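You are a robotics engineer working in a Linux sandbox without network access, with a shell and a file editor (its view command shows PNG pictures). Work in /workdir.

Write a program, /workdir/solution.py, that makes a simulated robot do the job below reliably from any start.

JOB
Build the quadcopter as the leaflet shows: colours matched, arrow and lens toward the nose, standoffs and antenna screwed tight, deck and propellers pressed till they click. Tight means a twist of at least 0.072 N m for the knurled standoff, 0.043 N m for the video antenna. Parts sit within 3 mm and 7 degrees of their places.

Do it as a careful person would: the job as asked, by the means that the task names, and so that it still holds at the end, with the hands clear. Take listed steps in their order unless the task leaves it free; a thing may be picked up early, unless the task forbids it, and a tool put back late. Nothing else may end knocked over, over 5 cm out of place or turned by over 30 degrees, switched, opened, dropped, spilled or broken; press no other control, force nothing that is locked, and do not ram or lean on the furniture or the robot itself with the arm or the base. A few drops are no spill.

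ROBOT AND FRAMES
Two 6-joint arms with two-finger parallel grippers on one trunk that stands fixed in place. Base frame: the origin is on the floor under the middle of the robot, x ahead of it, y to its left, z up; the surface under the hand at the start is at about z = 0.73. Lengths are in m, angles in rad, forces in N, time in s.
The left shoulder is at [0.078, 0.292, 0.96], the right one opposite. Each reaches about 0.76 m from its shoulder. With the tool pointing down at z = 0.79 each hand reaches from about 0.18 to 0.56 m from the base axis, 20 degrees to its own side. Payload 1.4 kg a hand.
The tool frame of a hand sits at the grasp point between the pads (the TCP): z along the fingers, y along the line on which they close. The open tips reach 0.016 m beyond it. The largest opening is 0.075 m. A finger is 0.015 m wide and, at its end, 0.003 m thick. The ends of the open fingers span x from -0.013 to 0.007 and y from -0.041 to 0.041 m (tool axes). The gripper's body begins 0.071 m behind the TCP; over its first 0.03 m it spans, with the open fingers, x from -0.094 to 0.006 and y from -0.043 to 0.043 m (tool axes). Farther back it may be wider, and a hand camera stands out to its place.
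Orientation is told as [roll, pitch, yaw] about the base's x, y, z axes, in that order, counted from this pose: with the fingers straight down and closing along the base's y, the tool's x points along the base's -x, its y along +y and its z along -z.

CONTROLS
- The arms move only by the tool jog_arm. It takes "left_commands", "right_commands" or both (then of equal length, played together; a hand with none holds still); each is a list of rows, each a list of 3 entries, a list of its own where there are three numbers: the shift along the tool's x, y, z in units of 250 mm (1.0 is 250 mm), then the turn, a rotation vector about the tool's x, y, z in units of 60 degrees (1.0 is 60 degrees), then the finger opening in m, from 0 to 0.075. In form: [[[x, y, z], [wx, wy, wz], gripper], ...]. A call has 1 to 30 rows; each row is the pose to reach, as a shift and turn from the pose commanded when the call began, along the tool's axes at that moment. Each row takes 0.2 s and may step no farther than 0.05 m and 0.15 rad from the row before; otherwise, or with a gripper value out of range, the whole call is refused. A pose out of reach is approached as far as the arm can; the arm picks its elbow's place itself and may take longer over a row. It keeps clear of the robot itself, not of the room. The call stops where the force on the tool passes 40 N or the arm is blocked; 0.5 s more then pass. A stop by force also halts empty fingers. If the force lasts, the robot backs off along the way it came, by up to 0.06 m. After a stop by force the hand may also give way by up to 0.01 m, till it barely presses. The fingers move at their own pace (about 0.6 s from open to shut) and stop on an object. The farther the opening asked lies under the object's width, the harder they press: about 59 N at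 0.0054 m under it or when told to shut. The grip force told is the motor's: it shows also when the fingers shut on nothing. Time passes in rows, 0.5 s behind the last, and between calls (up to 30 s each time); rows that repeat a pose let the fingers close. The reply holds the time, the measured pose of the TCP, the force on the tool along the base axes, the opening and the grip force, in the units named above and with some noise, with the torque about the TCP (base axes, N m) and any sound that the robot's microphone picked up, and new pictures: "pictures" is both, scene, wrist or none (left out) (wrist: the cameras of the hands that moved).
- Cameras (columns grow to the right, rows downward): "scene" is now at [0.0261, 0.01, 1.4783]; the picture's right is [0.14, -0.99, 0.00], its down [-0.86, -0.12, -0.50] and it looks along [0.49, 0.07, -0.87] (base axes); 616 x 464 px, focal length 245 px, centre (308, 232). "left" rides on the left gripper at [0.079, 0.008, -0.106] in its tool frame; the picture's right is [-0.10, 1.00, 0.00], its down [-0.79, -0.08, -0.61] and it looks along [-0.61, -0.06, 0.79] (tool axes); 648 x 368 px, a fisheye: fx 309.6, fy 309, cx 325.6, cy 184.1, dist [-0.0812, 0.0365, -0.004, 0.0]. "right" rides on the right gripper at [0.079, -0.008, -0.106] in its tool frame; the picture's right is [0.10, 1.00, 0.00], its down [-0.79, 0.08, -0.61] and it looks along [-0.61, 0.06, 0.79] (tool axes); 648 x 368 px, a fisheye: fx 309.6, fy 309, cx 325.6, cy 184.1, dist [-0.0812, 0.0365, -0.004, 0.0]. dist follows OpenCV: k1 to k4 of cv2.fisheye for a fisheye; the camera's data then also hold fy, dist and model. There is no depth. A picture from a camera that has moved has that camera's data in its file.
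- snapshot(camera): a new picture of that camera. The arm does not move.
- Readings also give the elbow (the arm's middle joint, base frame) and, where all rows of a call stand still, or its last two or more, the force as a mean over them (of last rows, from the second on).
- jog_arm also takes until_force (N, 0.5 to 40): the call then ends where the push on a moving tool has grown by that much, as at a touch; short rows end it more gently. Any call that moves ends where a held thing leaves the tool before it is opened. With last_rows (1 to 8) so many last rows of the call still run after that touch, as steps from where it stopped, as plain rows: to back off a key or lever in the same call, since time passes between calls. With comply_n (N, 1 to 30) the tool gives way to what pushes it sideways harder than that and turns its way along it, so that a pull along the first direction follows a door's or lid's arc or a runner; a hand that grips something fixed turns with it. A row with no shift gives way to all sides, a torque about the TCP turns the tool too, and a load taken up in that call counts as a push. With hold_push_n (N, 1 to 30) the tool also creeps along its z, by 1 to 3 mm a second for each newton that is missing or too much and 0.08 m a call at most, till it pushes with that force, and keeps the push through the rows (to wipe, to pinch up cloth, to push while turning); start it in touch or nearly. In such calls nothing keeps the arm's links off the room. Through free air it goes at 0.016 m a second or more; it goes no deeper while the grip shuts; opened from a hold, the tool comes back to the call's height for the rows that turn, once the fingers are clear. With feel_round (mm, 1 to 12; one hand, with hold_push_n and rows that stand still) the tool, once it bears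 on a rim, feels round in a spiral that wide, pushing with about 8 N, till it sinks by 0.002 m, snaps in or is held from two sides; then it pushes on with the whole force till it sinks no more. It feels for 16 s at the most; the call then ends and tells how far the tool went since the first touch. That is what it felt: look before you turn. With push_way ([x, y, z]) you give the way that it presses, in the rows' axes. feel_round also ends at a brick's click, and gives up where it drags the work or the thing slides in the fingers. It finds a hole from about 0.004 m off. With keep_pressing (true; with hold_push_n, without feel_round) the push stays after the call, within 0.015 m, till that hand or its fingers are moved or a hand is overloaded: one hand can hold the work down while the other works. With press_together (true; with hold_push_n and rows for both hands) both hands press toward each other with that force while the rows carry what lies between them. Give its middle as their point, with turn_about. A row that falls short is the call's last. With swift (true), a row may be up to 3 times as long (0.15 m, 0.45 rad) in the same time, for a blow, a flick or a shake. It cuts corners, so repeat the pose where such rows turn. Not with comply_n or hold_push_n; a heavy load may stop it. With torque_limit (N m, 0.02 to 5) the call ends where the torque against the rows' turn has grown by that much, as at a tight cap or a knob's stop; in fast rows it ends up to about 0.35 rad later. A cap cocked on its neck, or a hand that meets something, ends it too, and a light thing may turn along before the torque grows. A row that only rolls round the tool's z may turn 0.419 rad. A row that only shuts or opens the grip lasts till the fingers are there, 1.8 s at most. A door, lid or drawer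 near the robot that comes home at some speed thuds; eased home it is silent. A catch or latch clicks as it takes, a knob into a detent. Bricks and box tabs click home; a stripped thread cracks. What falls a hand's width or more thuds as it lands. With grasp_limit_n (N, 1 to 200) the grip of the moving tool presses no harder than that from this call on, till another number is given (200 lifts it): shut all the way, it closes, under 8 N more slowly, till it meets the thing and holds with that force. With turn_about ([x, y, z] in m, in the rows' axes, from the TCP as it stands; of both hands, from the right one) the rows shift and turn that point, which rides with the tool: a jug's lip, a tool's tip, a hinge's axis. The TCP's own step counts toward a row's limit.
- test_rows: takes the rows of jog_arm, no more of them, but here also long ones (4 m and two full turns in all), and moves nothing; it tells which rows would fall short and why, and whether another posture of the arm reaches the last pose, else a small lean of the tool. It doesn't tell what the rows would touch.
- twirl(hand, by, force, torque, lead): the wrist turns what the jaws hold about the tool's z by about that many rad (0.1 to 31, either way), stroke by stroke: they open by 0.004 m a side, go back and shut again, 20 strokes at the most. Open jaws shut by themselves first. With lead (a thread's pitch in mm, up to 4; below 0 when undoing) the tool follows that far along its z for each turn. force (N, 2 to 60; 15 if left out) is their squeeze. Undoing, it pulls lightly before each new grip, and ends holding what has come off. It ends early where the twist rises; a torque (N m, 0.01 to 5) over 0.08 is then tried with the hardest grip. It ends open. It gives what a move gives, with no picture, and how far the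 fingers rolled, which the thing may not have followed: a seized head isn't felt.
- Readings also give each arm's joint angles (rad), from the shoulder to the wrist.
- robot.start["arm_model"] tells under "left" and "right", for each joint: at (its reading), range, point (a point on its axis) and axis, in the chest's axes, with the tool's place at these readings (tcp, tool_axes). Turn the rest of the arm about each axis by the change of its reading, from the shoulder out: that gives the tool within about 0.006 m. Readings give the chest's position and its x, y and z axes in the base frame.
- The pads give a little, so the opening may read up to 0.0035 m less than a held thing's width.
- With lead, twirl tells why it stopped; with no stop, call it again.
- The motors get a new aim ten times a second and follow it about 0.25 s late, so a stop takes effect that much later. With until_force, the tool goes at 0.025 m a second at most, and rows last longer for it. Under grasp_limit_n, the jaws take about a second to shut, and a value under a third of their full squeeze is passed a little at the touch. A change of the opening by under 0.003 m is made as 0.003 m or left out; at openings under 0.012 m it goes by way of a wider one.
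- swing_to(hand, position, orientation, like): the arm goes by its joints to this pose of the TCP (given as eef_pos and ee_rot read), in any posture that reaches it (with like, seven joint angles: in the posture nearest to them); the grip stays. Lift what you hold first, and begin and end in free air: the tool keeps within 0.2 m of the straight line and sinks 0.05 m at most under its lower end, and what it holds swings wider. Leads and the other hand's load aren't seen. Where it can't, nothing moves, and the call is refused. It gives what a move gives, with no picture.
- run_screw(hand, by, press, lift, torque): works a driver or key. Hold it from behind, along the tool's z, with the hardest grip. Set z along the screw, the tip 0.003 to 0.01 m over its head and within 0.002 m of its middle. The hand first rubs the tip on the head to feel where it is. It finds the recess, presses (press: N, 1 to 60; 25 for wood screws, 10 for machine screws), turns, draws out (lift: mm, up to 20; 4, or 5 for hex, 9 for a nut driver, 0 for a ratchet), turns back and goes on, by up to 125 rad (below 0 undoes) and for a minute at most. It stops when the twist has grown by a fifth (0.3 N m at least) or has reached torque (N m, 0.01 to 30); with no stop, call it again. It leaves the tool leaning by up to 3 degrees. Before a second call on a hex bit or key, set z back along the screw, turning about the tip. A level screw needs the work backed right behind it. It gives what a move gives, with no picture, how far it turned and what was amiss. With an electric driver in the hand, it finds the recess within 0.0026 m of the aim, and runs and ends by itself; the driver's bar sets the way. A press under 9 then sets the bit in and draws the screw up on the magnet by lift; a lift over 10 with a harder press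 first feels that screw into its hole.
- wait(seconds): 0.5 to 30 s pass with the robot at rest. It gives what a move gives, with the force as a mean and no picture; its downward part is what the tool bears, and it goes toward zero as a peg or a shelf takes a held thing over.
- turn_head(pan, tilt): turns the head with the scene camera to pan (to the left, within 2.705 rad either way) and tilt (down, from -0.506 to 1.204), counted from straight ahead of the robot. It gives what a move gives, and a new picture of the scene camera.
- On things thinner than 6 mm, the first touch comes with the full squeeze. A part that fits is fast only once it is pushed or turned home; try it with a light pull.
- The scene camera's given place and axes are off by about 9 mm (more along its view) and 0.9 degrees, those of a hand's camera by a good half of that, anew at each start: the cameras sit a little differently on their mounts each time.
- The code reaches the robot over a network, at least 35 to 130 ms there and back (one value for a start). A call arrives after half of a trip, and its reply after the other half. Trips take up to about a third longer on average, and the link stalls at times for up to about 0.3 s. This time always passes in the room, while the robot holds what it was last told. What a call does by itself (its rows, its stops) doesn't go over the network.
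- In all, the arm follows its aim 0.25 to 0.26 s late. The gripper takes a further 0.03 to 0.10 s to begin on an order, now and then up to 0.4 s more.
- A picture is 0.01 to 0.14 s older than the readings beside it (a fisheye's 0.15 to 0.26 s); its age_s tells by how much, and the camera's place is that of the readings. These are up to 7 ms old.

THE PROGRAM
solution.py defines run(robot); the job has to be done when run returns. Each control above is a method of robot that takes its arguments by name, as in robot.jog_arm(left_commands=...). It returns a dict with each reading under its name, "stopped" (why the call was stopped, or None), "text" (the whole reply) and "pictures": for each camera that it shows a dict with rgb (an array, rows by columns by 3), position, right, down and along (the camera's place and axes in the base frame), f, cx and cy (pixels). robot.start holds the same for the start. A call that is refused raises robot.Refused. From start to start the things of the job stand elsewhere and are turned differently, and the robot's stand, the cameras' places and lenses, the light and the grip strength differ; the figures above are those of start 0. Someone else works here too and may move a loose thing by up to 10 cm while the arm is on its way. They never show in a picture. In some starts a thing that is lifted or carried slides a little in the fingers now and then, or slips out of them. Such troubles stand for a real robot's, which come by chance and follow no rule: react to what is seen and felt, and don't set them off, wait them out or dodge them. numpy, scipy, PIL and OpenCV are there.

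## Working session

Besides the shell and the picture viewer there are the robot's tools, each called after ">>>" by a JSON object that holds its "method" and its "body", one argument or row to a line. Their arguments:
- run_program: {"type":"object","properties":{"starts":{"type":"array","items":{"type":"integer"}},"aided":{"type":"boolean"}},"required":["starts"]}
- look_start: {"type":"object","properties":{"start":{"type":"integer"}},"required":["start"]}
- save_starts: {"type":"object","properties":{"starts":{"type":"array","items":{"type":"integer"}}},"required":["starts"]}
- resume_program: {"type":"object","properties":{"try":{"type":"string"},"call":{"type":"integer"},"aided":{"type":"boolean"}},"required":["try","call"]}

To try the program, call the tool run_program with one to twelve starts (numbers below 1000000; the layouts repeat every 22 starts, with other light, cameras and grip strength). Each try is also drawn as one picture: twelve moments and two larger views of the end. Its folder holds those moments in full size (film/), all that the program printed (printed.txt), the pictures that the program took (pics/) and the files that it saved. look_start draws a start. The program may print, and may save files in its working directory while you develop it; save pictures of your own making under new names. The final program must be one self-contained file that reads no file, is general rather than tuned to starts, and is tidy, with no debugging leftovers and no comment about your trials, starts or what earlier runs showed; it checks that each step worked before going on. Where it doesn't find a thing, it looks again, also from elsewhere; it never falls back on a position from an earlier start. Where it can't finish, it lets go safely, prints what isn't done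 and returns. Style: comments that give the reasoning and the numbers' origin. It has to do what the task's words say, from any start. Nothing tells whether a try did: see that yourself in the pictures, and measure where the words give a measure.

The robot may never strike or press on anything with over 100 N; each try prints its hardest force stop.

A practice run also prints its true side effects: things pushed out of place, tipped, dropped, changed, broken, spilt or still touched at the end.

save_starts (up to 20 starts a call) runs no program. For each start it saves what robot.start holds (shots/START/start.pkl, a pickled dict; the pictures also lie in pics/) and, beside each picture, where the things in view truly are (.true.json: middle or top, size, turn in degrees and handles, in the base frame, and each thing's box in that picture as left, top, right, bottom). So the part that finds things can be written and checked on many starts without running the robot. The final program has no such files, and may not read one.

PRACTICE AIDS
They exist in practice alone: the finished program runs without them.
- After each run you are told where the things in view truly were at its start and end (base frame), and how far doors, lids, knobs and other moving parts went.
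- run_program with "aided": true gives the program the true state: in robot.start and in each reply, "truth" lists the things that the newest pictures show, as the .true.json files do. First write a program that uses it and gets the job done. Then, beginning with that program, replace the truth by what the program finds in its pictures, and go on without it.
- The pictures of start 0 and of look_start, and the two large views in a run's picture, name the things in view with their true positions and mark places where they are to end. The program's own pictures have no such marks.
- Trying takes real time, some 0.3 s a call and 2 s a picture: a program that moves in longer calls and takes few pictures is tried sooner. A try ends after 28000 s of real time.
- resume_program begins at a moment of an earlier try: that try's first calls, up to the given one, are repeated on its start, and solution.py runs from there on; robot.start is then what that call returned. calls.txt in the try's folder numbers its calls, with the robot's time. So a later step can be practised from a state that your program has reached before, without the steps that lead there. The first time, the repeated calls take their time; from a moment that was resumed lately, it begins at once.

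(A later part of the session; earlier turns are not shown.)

```bash
cd /workdir; wc -l src/*.py devtail.py ex.py mock.py
```

```text
    97 src/a0_base.py
    31 src/aa_paint.py
   100 src/b_solid.py
   135 src/c_parts.py
   151 src/d_arm.py
   183 src/e_belief.py
   267 src/f_see.py
   152 src/g_find.py
   127 src/h_ground.py
    99 src/i_grips.py
   258 src/j_world.py
   208 src/k_plan.py
   183 src/l_drive.py
   191 src/m_handle.py
   192 src/n_build.py
   103 devtail.py
    50 ex.py
    61 mock.py
  2588 total
```

```bash
cd /workdir; cat src/a0_base.py src/aa_paint.py src/b_solid.py src/c_parts.py
```

```text
from functools import cached_property, lru_cache, partial

import cv2
import numpy as np
from scipy.linalg import block_diag
from scipy.spatial import ConvexHull
from scipy.spatial.transform import Rotation

MM = 1e-3
DEG = np.pi / 180
UP = np.array([0.0, 0.0, 1.0])


# ---------------------------------------------------------------------------
# Poses are 4 x 4 matrices, in metres. Most functions also take stacks of them.
# ---------------------------------------------------------------------------

def rot(axis, a):
    R, i, j = np.zeros(np.shape(a) + (3, 3)), (axis + 1) % 3, (axis + 2) % 3
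    R[..., axis, axis] = 1
    R[..., i, i] = R[..., j, j] = np.cos(a)
    R[..., j, i], R[..., i, j] = np.sin(a), -np.sin(a)
    return R


rot_x, rot_y, rot_z = (partial(rot, axis) for axis in range(3))


def rot_of(vector):
    return cv2.Rodrigues(np.asarray(vector, float))[0]


def vector_of(R):
    return Rotation.from_matrix(R).as_rotvec()


def pose(R=None, p=(0, 0, 0)):
    R = np.eye(3) if R is None else R
    T = np.zeros(np.broadcast_shapes(R.shape[:-2], np.shape(p)[:-1]) + (4, 4))
    T[..., :3, :3], T[..., :3, 3], T[..., 3, 3] = R, p, 1
    return T


def inv(T):
    return pose(T[:3, :3].T, -T[:3, :3].T @ T[:3, 3])


def apply(T, points):
    return np.asarray(points, float) @ T[:3, :3].T + T[:3, 3]


def shifted(T, by):
    return pose(T[..., :3, :3], T[..., :3, 3] + by)


def raised(T, by):
    return shifted(T, np.multiply.outer(by, UP))


def moved(T, step):
    """T shifted by step[:3] and turned about its own origin by step[3:]."""
    return pose(rot_of(step[3:]) @ T[..., :3, :3], T[..., :3, 3] + step[:3])


def step_between(A, B):
    """The step that moved() needs to get from A to B."""
    return np.r_[B[:3, 3] - A[:3, 3], vector_of(B[:3, :3] @ A[:3, :3].T)]


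def norm(v):
    return float(np.linalg.norm(v))


def unit(v):
    return v / np.maximum(np.linalg.norm(v, axis=-1, keepdims=True), 1e-12)


def distances(A, B):
    """From each of the points A to each of the points B."""
    return np.sqrt(sum((A[..., :, None, k] - B[..., None, :, k]) ** 2 for k in range(A.shape[-1])))


def wrap(a):
    return (a + np.pi) % (2 * np.pi) - np.pi


def yaw_of(T):
    return np.arctan2(T[1, 0] - T[0, 1], T[0, 0] + T[1, 1])


def angle_between(a, b):
    return float(np.arctan2(norm(np.cross(a, b)), np.dot(a, b)))


def swing(a, b):
    """The least rotation that takes the direction a to b."""
    return rot_of(unit(np.cross(a, b)) * angle_between(a, b))


# ---------------------------------------------------------------------------
# Colours relative to the table's: log brightness of upper and of side faces and
# its spread; hue as red - green and green - blue, and its spread along and across.
# ---------------------------------------------------------------------------

PAINTS = {
    "table": (0.05, -0.25, 0.10, 0.000, 0.000, 0.020, 0.020),
    "black": (-0.86, -1.06, 0.21, -0.020, -0.090, 0.045, 0.030),
    "orange": (-0.35, -0.66, 0.22, 0.470, 0.280, 0.130, 0.035),
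    "red": (-0.47, -0.80, 0.22, 0.660, -0.005, 0.180, 0.035),
    "blue": (-0.33, -0.67, 0.20, -0.220, -0.590, 0.140, 0.030),
    "steel": (-0.05, -0.30, 0.35, -0.020, -0.090, 0.070, 0.090),
    "brass": (-0.20, -0.40, 0.22, 0.170, 0.420, 0.090, 0.020),
    "grey": (-0.02, -0.25, 0.11, -0.050, -0.116, 0.022, 0.012),
    "green": (-0.62, -0.75, 0.18, -0.360, 0.200, 0.110, 0.050),
    "purple": (-0.29, -0.60, 0.17, 0.105, -0.560, 0.140, 0.022),
    "white": (0.36, -0.10, 0.13, -0.032, -0.078, 0.020, 0.012),
    "yellow": (-0.10, -0.35, 0.18, 0.150, 0.550, 0.100, 0.020),
    "teal": (-0.29, -0.45, 0.18, -0.460, 0.035, 0.110, 0.030),
    "hole": (-1.00, -1.50, 0.30, -0.010, -0.030, 0.050, 0.035),
    "finger": (-0.85, -1.05, 0.28, -0.025, -0.070, 0.040, 0.020),
    "slate": (-0.50, -0.74, 0.22, -0.050, 0.010, 0.060, 0.050),
    "chip": (-0.98, -1.00, 0.20, -0.250, 0.090, 0.120, 0.040),
    "pad": (-0.30, -0.40, 0.18, -0.010, 0.310, 0.070, 0.080),
    "pack": (-0.52, -0.88, 0.14, -0.023, -0.065, 0.036, 0.016),
    "print": (0.32, 0.05, 0.18, -0.026, -0.048, 0.022, 0.012),
    "label": (0.48, 0.20, 0.16, -0.034, -0.125, 0.050, 0.025),
}
PAINT_NO = {name: i for i, name in enumerate(PAINTS)}


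# ---------------------------------------------------------------------------
# Shapes: unions of convex solids, given in mm, that rays can be cast at.
# ---------------------------------------------------------------------------

def prism(outline, z0, z1, paint):
    return np.array([(x, y, z) for z in (z0, z1) for x, y in outline], float), paint


def box(x0, x1, y0, y1, z0, z1, paint):
    return prism([(x0, y0), (x1, y0), (x1, y1), (x0, y1)], z0, z1, paint)


def lathe(x, y, profile, paint, n=16):
    """An upright round solid from (radius, z) pairs, as wide on average as the true circle."""
    a = (np.arange(n) + 0.5) * 2 * np.pi / n
    k = np.pi / n / np.sin(np.pi / n)
    return np.array([(x + k * r * np.cos(t), y + k * r * np.sin(t), z) for r, z in profile for t in a]), paint


def rod(x, y, r, z0, z1, paint, n=16):
    return lathe(x, y, [(r, z0), (r, z1)], paint, n)


def turned(solid, R, shift=(0, 0, 0)):
    return solid[0] @ R.T + shift, solid[1]


def fence(x, y0, y1, wall, z0, z1, paint):
    """Four walls round the floor from -x to x and from y0 to y1."""
    return [box(-x - wall, -x, y0 - wall, y1 + wall, z0, z1, paint),
            box(x, x + wall, y0 - wall, y1 + wall, z0, z1, paint),
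            box(-x, x, y0 - wall, y0, z0, z1, paint), box(-x, x, y1, y1 + wall, z0, z1, paint)]


class Shape:
    """Planes for ray casting, and points along the edges for fitting to pictures."""

    def __init__(self, solids, spacing=1.2):
        self.solids = solids
        faces, ends, sides, part, first = [], [], [], [], 0
        for points, _ in solids:
            hull = ConvexHull(points)
            eq = hull.equations
            face = (np.abs(eq[:, None] - eq[None]).max(axis=2) < 1e-5).argmax(axis=1)
            faces.append(eq[np.unique(face)] * [1, 1, 1, MM])
            for i, others in enumerate(hull.neighbors):
                for k, j in enumerate(others):
                    if i < j and face[i] != face[j]:
                        a, b = np.delete(hull.simplices[i], k)
                        n = int(np.ceil(norm(points[a] - points[b]) / spacing - 0.2))
                        ends += [(first + a, first + b)] * n
                        sides += [(eq[i, :3], eq[j, :3])] * n
                        part += list((np.arange(n) + 0.5) / max(n, 1))
            first += len(points)
        self.corners = np.vstack([p for p, _ in solids]) * MM
        self.ends, self.part, self.sides = np.array(ends), np.array(part)[:, None], np.array(sides)
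        # Any share of the points, taken by rank, lies evenly along the edges.
        self.spacing, self.rank = spacing * MM, np.arange(len(ends)) * 0.618034 % 1
        a, b = self.corners[self.ends[:, 0]], self.corners[self.ends[:, 1]]
        self.points, self.tangents = a + (b - a) * self.part, unit(b - a)
        self.sharp = (self.sides[:, 0] * self.sides[:, 1]).sum(axis=1) < np.cos(50 * DEG)
        self.faces = faces
        owner = np.repeat(np.arange(len(solids)), [len(p) for p, _ in solids])
        self.hulls = [np.vstack([self.corners[owner == k], self.points[(owner[self.ends[:, 0]] == k) & (self.rank < 0.06)]])
                      for k in range(len(solids))]
        self.paint = np.array([PAINT_NO[c] for _, c in solids])
        self.middles = np.array([(p.min(axis=0) + p.max(axis=0)) / 2 for p, _ in solids]) * MM
        self.radii = np.array([np.linalg.norm(p * MM - m, axis=1).max() for (p, _), m in zip(solids, self.middles)])
        self.low, self.high = self.corners.min(axis=0), self.corners.max(axis=0)
        self.middle = (self.low + self.high) / 2
        self.radius = np.linalg.norm(self.corners - self.middle, axis=1).max()

    def cast(self, origin, rays, depth, paint, normal, R):
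        """Enters the hits that are nearer than depth; R turns the normals into the caller's axes."""
        to = self.middles - origin
        along = rays @ to.T
        near = (along ** 2 > (to ** 2).sum(axis=1) - self.radii ** 2) & (along > -self.radii)
        for k in np.flatnonzero(near.any(axis=0)):
            i = np.flatnonzero(near[:, k])
            planes = self.faces[k]
            slope = rays[i] @ planes[:, :3].T
            t = -(planes[:, :3] @ origin + planes[:, 3]) / np.where(slope == 0, 1e-12, slope)
            enter = np.where(slope < 0, t, -np.inf)
            face = enter.argmax(axis=1)
            enter = enter.max(axis=1)
            hit = (enter < np.where(slope < 0, np.inf, t).min(axis=1)) & (enter > 0) & (enter < depth[i])
            i = i[hit]
            depth[i], paint[i], normal[i] = enter[hit], self.paint[k], planes[face[hit], :3] @ R.T


def cast(things, origin, rays):
    """Depth, paint and normal of what the rays hit first among things, a list of (shape, pose)."""
    depth, paint, normal = np.full(len(rays), 9.0), np.zeros(len(rays), int), np.zeros((len(rays), 3))
    for shape, T in things:
        to = apply(T, shape.middle) - origin
        if ((rays @ to) ** 2 > to @ to - shape.radius ** 2).any():
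            shape.cast(apply(inv(T), origin), rays @ T[:3, :3], depth, paint, normal, T[:3, :3])
    return depth, paint, normal


# ---------------------------------------------------------------------------
# The things of the job, measured in close pictures (mm). Each has z up as it
# is built in; the frame's nose, the arrow and the lens point along y.
# ---------------------------------------------------------------------------

DIAGONALS = [np.pi / 4 + k * np.pi / 2 for k in range(4)]
PATCHES = ["red", "blue", "red", "blue"]
STUD, PEG, PIN, MOTOR = 33.94, 16.97, 18.38, 127.3  # from the frame's middle, along a diagonal
BED = 14.3  # the frame's upper face
# The leaflet is an A3 sheet; the middles of its figures and of its blank spots, leftward and upward.
LEAFLET_LEAN = rot_y(30 * DEG)
FIGURES = [(164, 219), (-159, 222), (164, 120), (83, 132), (4, 132), (-78, 125), (-159, 130), (165, 36), (42, 50), (-119, 46)]
BLANKS = [(102, 78), (-18, 78), (102, 18), (-18, 18), (-60, 46), (-180, 46), (192, 18), (138, 18), (110, 156), (32, 156),
          (-24, 156), (108, 106), (56, 106), (-22, 106), (-130, 282), (-180, 282), (-60, 20), (-180, 76)]


def fourfold(*solids):
    return [turned(solid, rot_z(a)) for a in DIAGONALS for solid in solids]


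def post(x, r, z0, z1, paint="steel"):
    return lathe(x, 0, [(r, z0), (r, z1 - 1), (r - 1, z1)], paint, 12)


def hole(x, r, z):
    return rod(x, 0, r, z, z + 0.05, "hole", 12)


def frame_solids():
    body = [(s * x, t * y) for s in (1, -1) for t in (1, -1) for x, y in ((32, 34), (18, 42.5))]
    solids = [prism(body, BED - 3, BED, "black"), box(-18, 18, -88, 78, BED - 3, BED, "black")]
    solids += [turned(box(10, 38.2, -6.15, 6.15, BED, BED + 0.1, paint), rot_z(a))
               for a, paint in zip(DIAGONALS, PATCHES)]
    solids += fourfold(post(STUD, 2, BED, BED + 16.5), post(PEG, 1.6, BED, BED + 6.3),
                       rod(34.5, 0, 5.7, 0, BED - 3, "hole"))
    solids += [box(-11.6, 11.6, y - 4.7, y + 4.7, 0, BED - 3, "hole") for y in (64, -72)]
    solids += fence(12, 49, 73, 2.5, BED, BED + 9, "orange")[:3] + [box(-12, 12, 73, 75.5, BED, BED + 4.3, "orange")]
    solids += fence(14, -63, -45, 2.5, BED, BED + 8, "orange")
    return solids + [rod(0, -79, 6, BED, BED + 4, "brass"), rod(0, -79, 2.7, BED + 4, BED + 10, "brass", 12)]


def motor_arm_solids(paint):
    """Along x, with the origin where the frame's middle will be."""
    top = BED + 5.2
    return [box(11, MOTOR, -7.95, 7.95, BED, top, "black"), rod(MOTOR, 0, 14.9, BED - 0.3, top - 0.3, "black", 24),
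            rod(MOTOR, 0, 13.4, top - 0.3, 24, "hole", 24),
            lathe(MOTOR, 0, [(13.7, 24), (13.7, 37), (11.5, 39.1)], paint, 24), post(MOTOR, 2, 39.1, 47),
            box(71.9, 84.2, -8.4, 8.4, BED - 0.45, top + 0.45, paint), hole(PEG, 2.2, top), hole(STUD, 2.2, top),
            lathe(MOTOR, 0, [(8.5, -0.3), (11.1, BED - 0.3)], "hole")]


def propeller_solids(paint, twist):
    blade = np.array([(x, s * w, 3.44 + s * w * twist + d) for x, w in ((5.6, 4.1), (27.7, 8), (50, 5.9), (62, 1.95))
                      for s in (1, -1) for d in (-0.6, 0.6)]), paint
    return [lathe(0, 0, [(6.55, 0), (6.55, 12), (5.6, 15.2), (3.1, 17.3)], paint), blade, turned(blade, rot_z(np.pi))]


def bevelled(x, y, height, e, paint):
    return np.array([(s * (x - a), t * (y - b), z) for s in (1, -1) for t in (1, -1)
                     for a, b, d in ((0, e, e), (e, 0, e), (e, e, 0)) for z in (d, height - d)]), paint


def power_board_solids():
    chips = [box(x - 2.4, x + 2.4, y - 2, y + 2, 8.8, 8.9, "chip") for x in (-7, 0, 7) for y in (-13, -5, 5, 13)]
    pads = [box(x - 2.1, x + 2.1, -9.5, 9.5, 8.8, 8.9, "pad") for x in (-15.6, 15.6)]
    return [box(-18, 18, -18, 18, 0, 7.4, "slate"), box(-18, 18, -18, 18, 7.4, 8.8, "green")] + chips + pads + fourfold(hole(PIN, 1.75, 8.8))


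def finger_solids(side):
    """One finger in the tool's axes, with its pad at y = 0."""
    kink = [(-25.8, 0.6, -9), (-25.8, 3.6, -9), (6, 0.5, -9), (6, 6.5, -9)]
    tip = [(x, y, z) for x, z in ((-7.4, 16), (4.5, 16), (6, 14)) for y in (0.4, 2.7)]
    back = [(-48, 0.9, -39.2), (-48, 11, -39.2), (-48, 2.4, -60), (-48, 22, -60)]
    root = [(5.7, 0.7, -60), (6.8, 22.9, -51), (6, 25.8, -60)]
    slide = [(x, y, z) for x, z in ((-62, -47), (-95, -54), (-95, -66), (-48, -66)) for y in (0, 20)]
    return [turned((np.array(points, float) * [1, side, 1], "finger"), rot_y(0.5 * DEG), (0.3, 0, 0))
            for points in (tip + kink, kink + back + root, back + slide)]


SHAPES = {
    "frame": Shape(frame_solids()),
    "red arm": Shape(motor_arm_solids("red")),
    "blue arm": Shape(motor_arm_solids("blue")),
    "clamp plate": Shape([box(-29, 29, -29, 29, 0, 3, "grey")] + fourfold(hole(STUD, 2.2, 3), rod(PIN, 0, 1.3, 3, 25.5, "steel", 12))),
    "standoff": Shape([lathe(0, 0, [(5.2, 0), (6, 8), (6, 22), (5.2, 30)], "brass"), post(0, 2, 30, 36), hole(0, 2.2, -0.05)]),
    "power board": Shape(power_board_solids()),
    "flight controller": Shape([box(-18, 18, -18, 18, 0, 11.5, "purple"), box(-3.5, 3.5, -15, 1, 11.5, 11.6, "label"),
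                                prism([(-9.8, 1), (9.8, 1), (0, 15.4)], 11.5, 11.6, "label")] + fourfold(hole(PIN, 1.8, 11.5))),
    "receiver": Shape([bevelled(13, 8, 19, 0.8, "yellow")]),
    "nose camera": Shape([box(-11, 11, -11, 11, 0, 22.4, "white"), turned(rod(0, 0, 6.4, 11, 22.3, "hole"), rot_x(-np.pi / 2), (0, 0, 12.5))]),
    "antenna": Shape([lathe(0, 0, [(6, 0), (6, 8), (3.3, 10.7)], "brass"), rod(0, 0, 2.25, 10.7, 54.3, "black", 12),
                      lathe(0, 0, [(6, 54.3), (7.5, 55.8), (7.5, 70.8), (6, 72.3)], "teal")]),
    "deck": Shape([box(-29, 29, -35, 35, 0, 3, "black")] + fence(15.8, -31, 31, 3, 3, 12.6, "orange") + fourfold(hole(STUD, 2.75, 3))),
    "battery": Shape([bevelled(15, 30, 27.3, 1.6, "pack"), box(-11.2, 11.2, -23.4, 23.4, 27.3, 27.4, "print")]),
    "red propeller": Shape(propeller_solids("red", 0.32)),
    "blue propeller": Shape(propeller_solids("blue", -0.32)),
    "bar": Shape([box(-111.5, 111.5, -12.5, 12.5, 0, 11.5, "white")], 2.5),
    "stand": Shape([box(-102.5, 102.5, -35, 35, 0, 2, "white")] + [box(x - 20.5, x + 20.5, -20.5, 20.5, 2, 11, "white") for x in (-57, 57)], 2.5),
    "rack": Shape([box(-113, 113, -20, 20, 0, 2, "white")] + [rod(46 * k, 0, 1.5, 2, 8, "white", 6) for k in range(-2, 3)], 2.5),
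    "leaflet": Shape([turned(box(0, 1, -210, 210, 0, 297, "white"), LEAFLET_LEAN)], 8),
    "table": Shape([box(-352, 352, -510, 510, -25, 0, "table")], 8),
}
# The things and their numbers, those that are easiest to tell first.
KINDS = {"frame": 1, "red arm": 2, "blue arm": 2, "red propeller": 2, "blue propeller": 2, "deck": 1,
         "flight controller": 1, "power board": 1, "receiver": 1, "battery": 1, "antenna": 1, "standoff": 4,
         "clamp plate": 1, "stand": 1, "bar": 1, "rack": 1, "nose camera": 1}
FIXED = ("stand", "bar", "rack", "leaflet")
LANDMARKS = ("frame", "red propeller", "blue propeller", "power board", "receiver", "battery")
SYMMETRY = {"clamp plate": 4, "power board": 2, "receiver": 2, "battery": 2, "deck": 2, "red propeller": 2,
            "blue propeller": 2, "standoff": 16, "antenna": 16, "stand": 2, "bar": 2, "rack": 2}
# In how many turns each is tried once it is found, as its outline from above hardly tells them apart.
TURNS = {"frame": 2, "flight controller": 4, "power board": 2, "receiver": 6, "nose camera": 12, "battery": 4}
# Where things go: what bears them, their places on it (mm), and from how far above these they are guided.
CORNERS = [(STUD * np.cos(a), STUD * np.sin(a)) for a in DIAGONALS]
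SEATS = {
    "red arm": ("frame", [pose(rot_z(a)) for a in DIAGONALS[::2]], 16.5),
    "blue arm": ("frame", [pose(rot_z(a)) for a in DIAGONALS[1::2]], 16.5),
    "clamp plate": ("frame", [pose(None, (0, 0, 19.5 * MM))], 11.3),
    "standoff": ("frame", [pose(None, np.array([x, y, 22.5]) * MM) for x, y in CORNERS], 8.3),
    "power board": ("clamp plate", [pose(None, (0, 0, 3 * MM))], 22.5),
    "flight controller": ("clamp plate", [pose(None, (0, 0, 11.8 * MM))], 13.7),
    "receiver": ("frame", [pose(None, np.array([0, -54, BED]) * MM)], 8),
    "nose camera": ("frame", [pose(None, np.array([0, 61, BED]) * MM)], 9),
    "antenna": ("frame", [pose(None, np.array([0, -79, BED + 4]) * MM)], 7.3),
    "deck": ("frame", [pose(None, (0, 0, 52.5 * MM))], 6),
    "battery": ("deck", [pose(None, (0, 0, 3 * MM))], 9.6),
    "red propeller": ("red arm", [pose(None, np.array([MOTOR, 0, 39.1]) * MM)], 8),
    "blue propeller": ("blue arm", [pose(None, np.array([MOTOR, 0, 39.1]) * MM)], 8),
}
FINGERS = [Shape(finger_solids(side), 1.5) for side in (1, -1)]
PALM = Shape([box(-94, 7, -44, 44, -84, -61, "finger"), rod(-44, 0, 30, -198, -84, "finger")], 8)
for _finger in FINGERS:  # only the free ends are true enough to be fitted
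    _finger.rank[(_finger.points[:, 2] < -0.05) | (_finger.points[:, 0] < -0.04)] = np.inf
```

```bash
cd /workdir; cat src/d_arm.py src/e_belief.py
```

```text
# ---------------------------------------------------------------------------
# The arms. Links and joint ranges are those of robot.start["arm_model"].
# ---------------------------------------------------------------------------

JOINT_LOW = np.array([-2.583, -1.536, 0.035, -1.536, 0.035, -2.059])
JOINT_HIGH = np.array([3.019, 2.059, 3.054, 1.536, 3.107, 2.059])
LINKS = np.array([(0.02, 0, 0), (0, 0, 0.264), (-0.06, 0, 0.245), (0, 0, 0.074), (0.044, 0, 0.1663)])
# The weights (N) that each joint bears: of the elbow, the two parts of the wrist, and the hand.
WEIGHTS = np.triu(np.ones((6, 4)), -1)[[0, 1, 2, 3, 4, 4]] * (12.3, 4.9, 3.9, 6.9)
# How far a joint trails its aim while it moves (rad): its friction over its stiffness (N m/rad). The shoulder's
# friction grows with its load (rad for each N m). A joint sticks and slips, so a step finer than FINEST does more harm than good.
TRAIL = np.array([0.004, 0.0046, 0.005, 0.004, 0.004, 0.003])
TRAIL_BY_LOAD = np.array([0, 0.0009, 0, 0, 0, 0])
STIFFNESS = np.array([80, 80, 80, 10, 10, 10])
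FINEST = np.array([0.0012, 0.0008, 0.001, 0.0015, 0.0025, 0.003])
WIDEST = 0.075
DOWN = np.diag([-1.0, 1.0, -1.0])  # the tool's axes with the fingers straight down
BALLS = np.r_[np.full(12, 0.042), 0.072, 0.042, 0.042]  # radii
# The robot refuses poses at which it would meet itself. By test_rows, it takes its hand as these balls (place in
# the tool's axes, and radius), and its trunk ends in a shelf with this front and top. That is true to 4 mm.
HAND_BALLS = np.array([(83, 0, -127, 25), (-45, 0, -115, 53)] + [
    (x, side * y, z, r) for side in (1, -1) for x, y, z, r in ((-86, 55, -62, 19), (-2, 38, 0, 20), (-2, 52, -56, 22), (-36, 28, -59, 46))]) * MM
SHELF = (0.156, 0.857)


class Arm:
    """The kinematics of one arm, its readings, and what it was last told."""

    def __init__(self, name, reply):
        self.name = name
        self.side = 1 if name == "right" else -1
        self.base = np.array([0.06, -0.3 * self.side, 0.96])
        self.parked = np.array([-0.1 if name == "right" else -0.5, 0.1, 1.7, 1.25, np.pi / 2, 0])
        self.read(reply)
        self.aim, self.opening = self.q.copy(), min(self.gap, WIDEST)
        self.astray = False  # whether the robot has changed its aim by itself
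        self.wary = 0.0  # more room to keep from the robot's own body, after it has refused a pose

    def chain(self, q):
        """Points on the six joint axes, the axes, and the tool's pose."""
        A = rot_z(self.side * q[..., 0])
        p = self.base + A @ LINKS[0]
        points, axes = [self.base + 0 * p], [self.side * A[..., 2]]
        for k in (1, 2, 3):
            points.append(p)
            axes.append(A[..., 1])
            A = A @ rot_y(q[..., k])
            p = p + A @ LINKS[k]
        B = A @ rot_x(self.side * (q[..., 4] - np.pi / 2)) @ rot_z(self.side * q[..., 5])
        axes += [self.side * A[..., 0], self.side * B[..., 2]]
        return np.stack(points + [p, p], axis=-2), np.stack(axes, axis=-2), pose(B, p + B @ LINKS[4])

    def forward(self, q):
        return self.chain(q)[2]

    def jacobian(self, q, point):
        points, axes, _ = self.chain(q)
        return np.vstack([np.cross(axes, point - points).T, axes.T])

    def loads(self, q):
        """Roughly, the torques of the arm's weight, taken to sit at the elbow, the wrist and the hand."""
        points, axes, T = self.chain(q)
        masses = np.concatenate([points[..., 2:5, :], (T @ (-0.03, 0, -0.1, 1))[..., None, :3]], axis=-2)
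        moments = WEIGHTS @ masses - WEIGHTS.sum(axis=1)[:, None] * points
        return moments[..., 0] * axes[..., 1] - moments[..., 1] * axes[..., 0]

    def balls(self, q):
        """The middles of balls that cover the arm from the shoulder to the wrist, then the palm, the camera and the fingers."""
        points, axes, T = self.chain(q)
        shoulder, elbow, fourth, wrist = (points[..., k, :] for k in (1, 2, 3, 4))
        links = [a + (b - a) * k / 4 for a, b in ((shoulder, elbow), (elbow, fourth)) for k in range(4)]
        hand = [(T @ (x, 0, z, 1))[..., :3] for x, z in ((-0.044, -0.085), (0.07, -0.113), (-0.01, -0.02))]
        return np.stack([shoulder - 0.06 * UP] + links + [fourth, wrist, wrist - 0.063 * self.side * axes[..., 4, :]] + hand, axis=-2)

    def clearance(self, q, gap):
        """The room between the hand and the robot's own upper arm and trunk."""
        T, links = self.forward(q), self.balls(q)
        at = HAND_BALLS[:, :3] @ T[..., :3, :3].swapaxes(-1, -2) + T[..., None, :3, 3]
        at += np.sign(HAND_BALLS[:, 1:2]) * (T[..., :3, 1] * np.maximum(np.asarray(gap)[..., None] - 0.04, 0) / 2)[..., None, :]
        shelf = np.linalg.norm(np.maximum(np.concatenate([at, links[..., 9:12, :]], axis=-2)[..., ::2] - SHELF, 0), axis=-1)
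        own = distances(links[..., :8, :], at).min(axis=-2) - BALLS[0] - HAND_BALLS[:, 3]
        return np.minimum(own.min(axis=-1), (shelf - np.r_[HAND_BALLS[:, 3], BALLS[9:12]]).min(axis=-1))

    def trail(self, q):
        return TRAIL + TRAIL_BY_LOAD * np.abs(self.loads(q))

    def inverse(self, T):
        """The elbow-up joint angles for a tool pose; out of reach, the elbow is straight."""
        wrist = T[..., :3, 3] - T[..., :3, :3] @ LINKS[4] - self.base
        heading = np.arctan2(wrist[..., 1], wrist[..., 0])
        M = rot_z(-heading) @ T[..., :3, :3]
        pitch = np.arctan2(M[..., 0, 2], M[..., 2, 2]) % (2 * np.pi)
        out = np.hypot(wrist[..., 0], wrist[..., 1]) - LINKS[0, 0] - LINKS[3, 2] * np.sin(pitch)
        up = wrist[..., 2] - LINKS[3, 2] * np.cos(pitch)
        a, b = LINKS[1, 2], np.hypot(LINKS[2, 0], LINKS[2, 2])
        bend = np.arccos(np.clip((out * out + up * up - a * a - b * b) / (2 * a * b), -1, 1))
        shoulder = np.arctan2(out, up) - np.arctan2(b * np.sin(bend), a + b * np.cos(bend))
        elbow = bend + np.arctan2(-LINKS[2, 0], LINKS[2, 2])
        return np.stack([self.side * heading, shoulder, elbow, pitch - shoulder - elbow,
                         np.pi / 2 - self.side * np.arcsin(np.clip(M[..., 1, 2], -1, 1)),
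                         self.side * np.arctan2(M[..., 1, 0], M[..., 1, 1])], axis=-1)

    def read(self, reply):
        """The joints read in steps of 1.5 mrad; the TCP's place, given to 0.1 mm, refines them."""
        q = np.delete(reply[self.name + "_joint angles"], 2)
        p = self.forward(q)[:3, 3]
        J = self.jacobian(q, p)[:3]
        miss = np.array(reply[self.name + "_eef_pos"]) - p
        self.q = q + J.T @ np.linalg.solve(J @ J.T + np.eye(3) * 0.1 ** 2, miss)
        self.gap = reply[self.name + "_finger_gap"]
        self.squeeze = reply[self.name + "_finger_force"]
        self.force = np.array(reply.get(self.name + "_mean force") or reply[self.name + "_ft_force"])
        self.torque = np.array(reply[self.name + "_wrist_torque"])

    def aims_along(self, path):
        """Aims that draw each joint along the path against its friction; one that is there is left alone."""
        aims, aim, at = [], self.q, self.q
        for q, trail in zip(path, self.trail(np.array(path))):
            moves = np.abs(q - at) > FINEST
            aim = np.where(moves, q + np.sign(q - at) * trail, aim)
            at = np.where(moves, q, at)
            aims.append(aim)
        return aims

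    def learn(self, step):
        """The robot doesn't tell its aim, but in free air that lies just ahead of each joint's last step."""
        trail = self.trail(self.q)
        miss = np.where(np.abs(step) < 0.003, np.clip(self.aim, self.q - trail, self.q + trail), self.q + np.sign(step) * trail) - self.aim
        self.aim = self.aim + np.clip(np.abs(miss) / 0.012, 0.8 if self.astray else 0.3, 0.8) * miss
        self.astray = False

    def fill(self, aims):
        """The aims with more between them, so that no row passes 0.05 m or 0.15 rad."""
        rows, last = [], self.aim
        for aim in np.clip(aims, JOINT_LOW + 0.01, JOINT_HIGH - 0.01):
            for n in range(1, 200):
                between = np.linspace(last, aim, n + 1)
                poses = self.forward(between)
                steps = np.array([step_between(A, B) for A, B in zip(poses, poses[1:])]).reshape(-1, 2, 3)
                if (np.linalg.norm(steps, axis=2) < (0.048, 0.144)).all():
                    break
            rows += list(between[1:])
            last = aim
        return rows

    def rows(self, aims, opening):
        poses = inv(self.forward(self.aim)) @ self.forward(np.array(aims))
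        return [[(T[:3, 3] / 0.25).tolist(), (vector_of(T[:3, :3]) / (60 * DEG)).tolist(), float(opening)]
                for T in poses]


# ---------------------------------------------------------------------------
# One Kalman filter holds the errors of everything that is not known exactly:
# the joints' zeros, the cameras' mounts, and the pose of each thing relative to
# what carries it. So every picture improves the hands' calibration as well.
# ---------------------------------------------------------------------------

TABLE = 0.73


def spread(xy, z, tilt, yaw):
    """A pose's covariance from standard deviations in mm and degrees."""
    return np.diag(np.array([xy * MM, xy * MM, z * MM, tilt * DEG, tilt * DEG, yaw * DEG]) ** 2)


def lever(by):
    """Takes a small motion to the same motion told at a point that lies so far off."""
    A = np.eye(6)
    A[:3, 3:] = np.cross(np.eye(3), by).T
    return A


def twice(R):
    return np.kron(np.eye(2), R)


class Belief:
    def __init__(self):
        self.P = np.zeros((0, 0))
        self.bodies = []

    def enter(self, body, covariance):
        n, m = len(self.P), len(covariance)
        self.P = np.pad(self.P, (0, m))
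        self.P[n:, n:] = covariance
        self.bodies.append(body)
        return slice(n, n + m)

    def update(self, H, information, pull):
        """Takes in a measurement of H x, given as its information matrix and vector."""
        PH = self.P @ H.T
        gain = PH @ np.linalg.inv(np.eye(len(H)) + information @ H @ PH)
        P = self.P - gain @ information @ PH.T
        self.P = (P + P.T) / 2
        step = gain @ pull
        for body in self.bodies:
            body.correct(step[body.index])

    def save(self):
        return self.P.copy(), [dict(vars(body)) for body in self.bodies]

    def restore(self, saved):
        self.P = saved[0].copy()
        for body, state in zip(self.bodies, saved[1]):
            vars(body).update(state)

    def transform(self, index, rows):
        """The errors at index become rows times all the errors."""
        self.P[index] = rows @ self.P
        self.P[:, index] = self.P @ rows.T


class Body:
    """Something rigid that stands in the room (parent None) or is carried by another body."""

    def __init__(self, belief, parent, local, covariance):
        self.belief, self.parent, self.local = belief, parent, local
        self.index = belief.enter(self, covariance)

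    @property
    def pose(self):
        return self.local if self.parent is None else self.parent.pose @ self.local

    def correct(self, step):
        self.local = moved(self.local, step)

    def axes(self):
        return np.eye(6) if self.parent is None else twice(self.parent.pose[:3, :3])

    def motion(self, point):
        """How the errors move this body, at that point and in base axes."""
        H = np.zeros((6, len(self.belief.P))) if self.parent is None else self.parent.motion(point)
        H[:, self.index] += lever(point - self.pose[:3, 3]) @ self.axes()
        return H

    def attach(self, parent):
        T = self.pose
        H = self.motion(T[:3, 3]) - (0 if parent is None else parent.motion(T[:3, 3]))
        self.parent, self.local = parent, T if parent is None else inv(parent.pose) @ T
        self.belief.transform(self.index, self.axes().T @ H)

    def loosen(self, covariance):
        """It may have moved by that much, in base axes."""
        self.belief.P[self.index, self.index] += self.axes().T @ covariance @ self.axes()

    def put(self, parent, T, covariance):
        """Forgets what was known of the pose."""
        self.parent, self.local = parent, T if parent is None else inv(parent.pose) @ T
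        self.belief.P[self.index] = 0
        self.belief.P[:, self.index] = 0
        self.loosen(covariance)


class Thing(Body):
    def __init__(self, belief, kind):
        super().__init__(belief, None, np.eye(4), np.zeros((6, 6)))
        self.kind, self.shape = kind, SHAPES[kind]
        self.found = self.built = False
        self.quality = self.stud = 0.0

    @property
    def middle(self):
        return apply(self.pose, self.shape.middle)

    def pieces(self):
        return [(self.shape, self.pose)]


# The hand cameras' nominal mounts, as the task gives them.
def mount_of(side):
    R = rot_z(-side * 5.6 * DEG) @ rot_y(-37.75 * DEG) @ rot_z(np.pi / 2)
    return pose(R, (0.0795, -side * 0.0078, -0.106))


class Hand:
    """Where a hand truly is. Its arm's readings leave out the joints' zeros, how they bend under
    the arm's weight, the shoulder's true place, and a little sway that changes with the posture.
    The sizes of these come from comparing pictures of known things with the readings."""

    BENDING = np.array([0.0009, 0.003, 0.017, 0.010])  # rad for each N m, joints 2 to 5
    DOUBT = np.diag(np.r_[np.array([0.4, 0.4, 0.4, 2, 1.5, 2]) * DEG, 0.0003, 0.001, 0.008, 0.008] ** 2)
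    SWAY = spread(0.6, 0.6, 0.2, 0.2)

    def __init__(self, belief, arm):
        self.belief, self.arm, self.name = belief, arm, arm.name
        self.shoulder = Body(belief, None, pose(rot_y(-0.016), arm.base), spread(5, 4, 0.15, 0))
        self.errors = np.r_[np.zeros(6), self.BENDING, np.zeros(6)]
        self.index = belief.enter(self, block_diag(self.DOUBT, self.SWAY))
        self.q, self.gap = arm.q, arm.gap
        self.correct(0)
        self.camera = Body(belief, self, mount_of(arm.side), spread(4, 4, 0.4, 0.4))
        self.white = self.held = None

    def correct(self, step):
        self.errors = self.errors + step
        self.pose = self.pose_at(self.q)

    def slack(self, q):
        """How the errors change the joint angles."""
        return np.c_[np.eye(6), np.diag(self.arm.loads(q))[:, 1:5]]

    def offsets(self, q):
        return self.errors[:6] + self.arm.loads(q) * np.r_[0, self.errors[6:10], 0]

    def pose_at(self, q):
        T = self.arm.forward(q + self.offsets(q))
        return moved(self.shoulder.local @ shifted(T, -self.arm.base), self.errors[10:])

    def joints_for(self, T):
        """The readings at which the tool is truly at T."""
        q = self.arm.inverse(shifted(inv(self.shoulder.local) @ moved(T, -self.errors[10:]), self.arm.base))
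        return q - self.offsets(q - self.offsets(q))

    def motion(self, point):
        H, slack = self.shoulder.motion(point), self.slack(self.q)
        H[:, self.index] = np.c_[self.arm.jacobian(self.q + slack @ self.errors[:10], point) @ slack,
                                 lever(point - self.pose[:3, 3])]
        return H

    def stand(self, q, gap):
        travel = norm(q - self.q)
        self.q, self.gap = q, gap
        keep = np.exp(-travel / 3 - (travel / 0.6) ** 2)
        sway = slice(self.index.stop - 6, self.index.stop)
        self.belief.P[sway] *= keep
        self.belief.P[:, sway] *= keep
        self.belief.P[sway, sway] += (1 - keep ** 2) * self.SWAY
        self.correct(np.r_[np.zeros(10), (keep - 1) * self.errors[10:]])

    def pieces(self):
        fingers = [(shape, self.pose @ pose(None, (0, side * self.gap / 2, 0))) for shape, side in zip(FINGERS, (1, -1))]
        return fingers + [(PALM, self.pose)]
```

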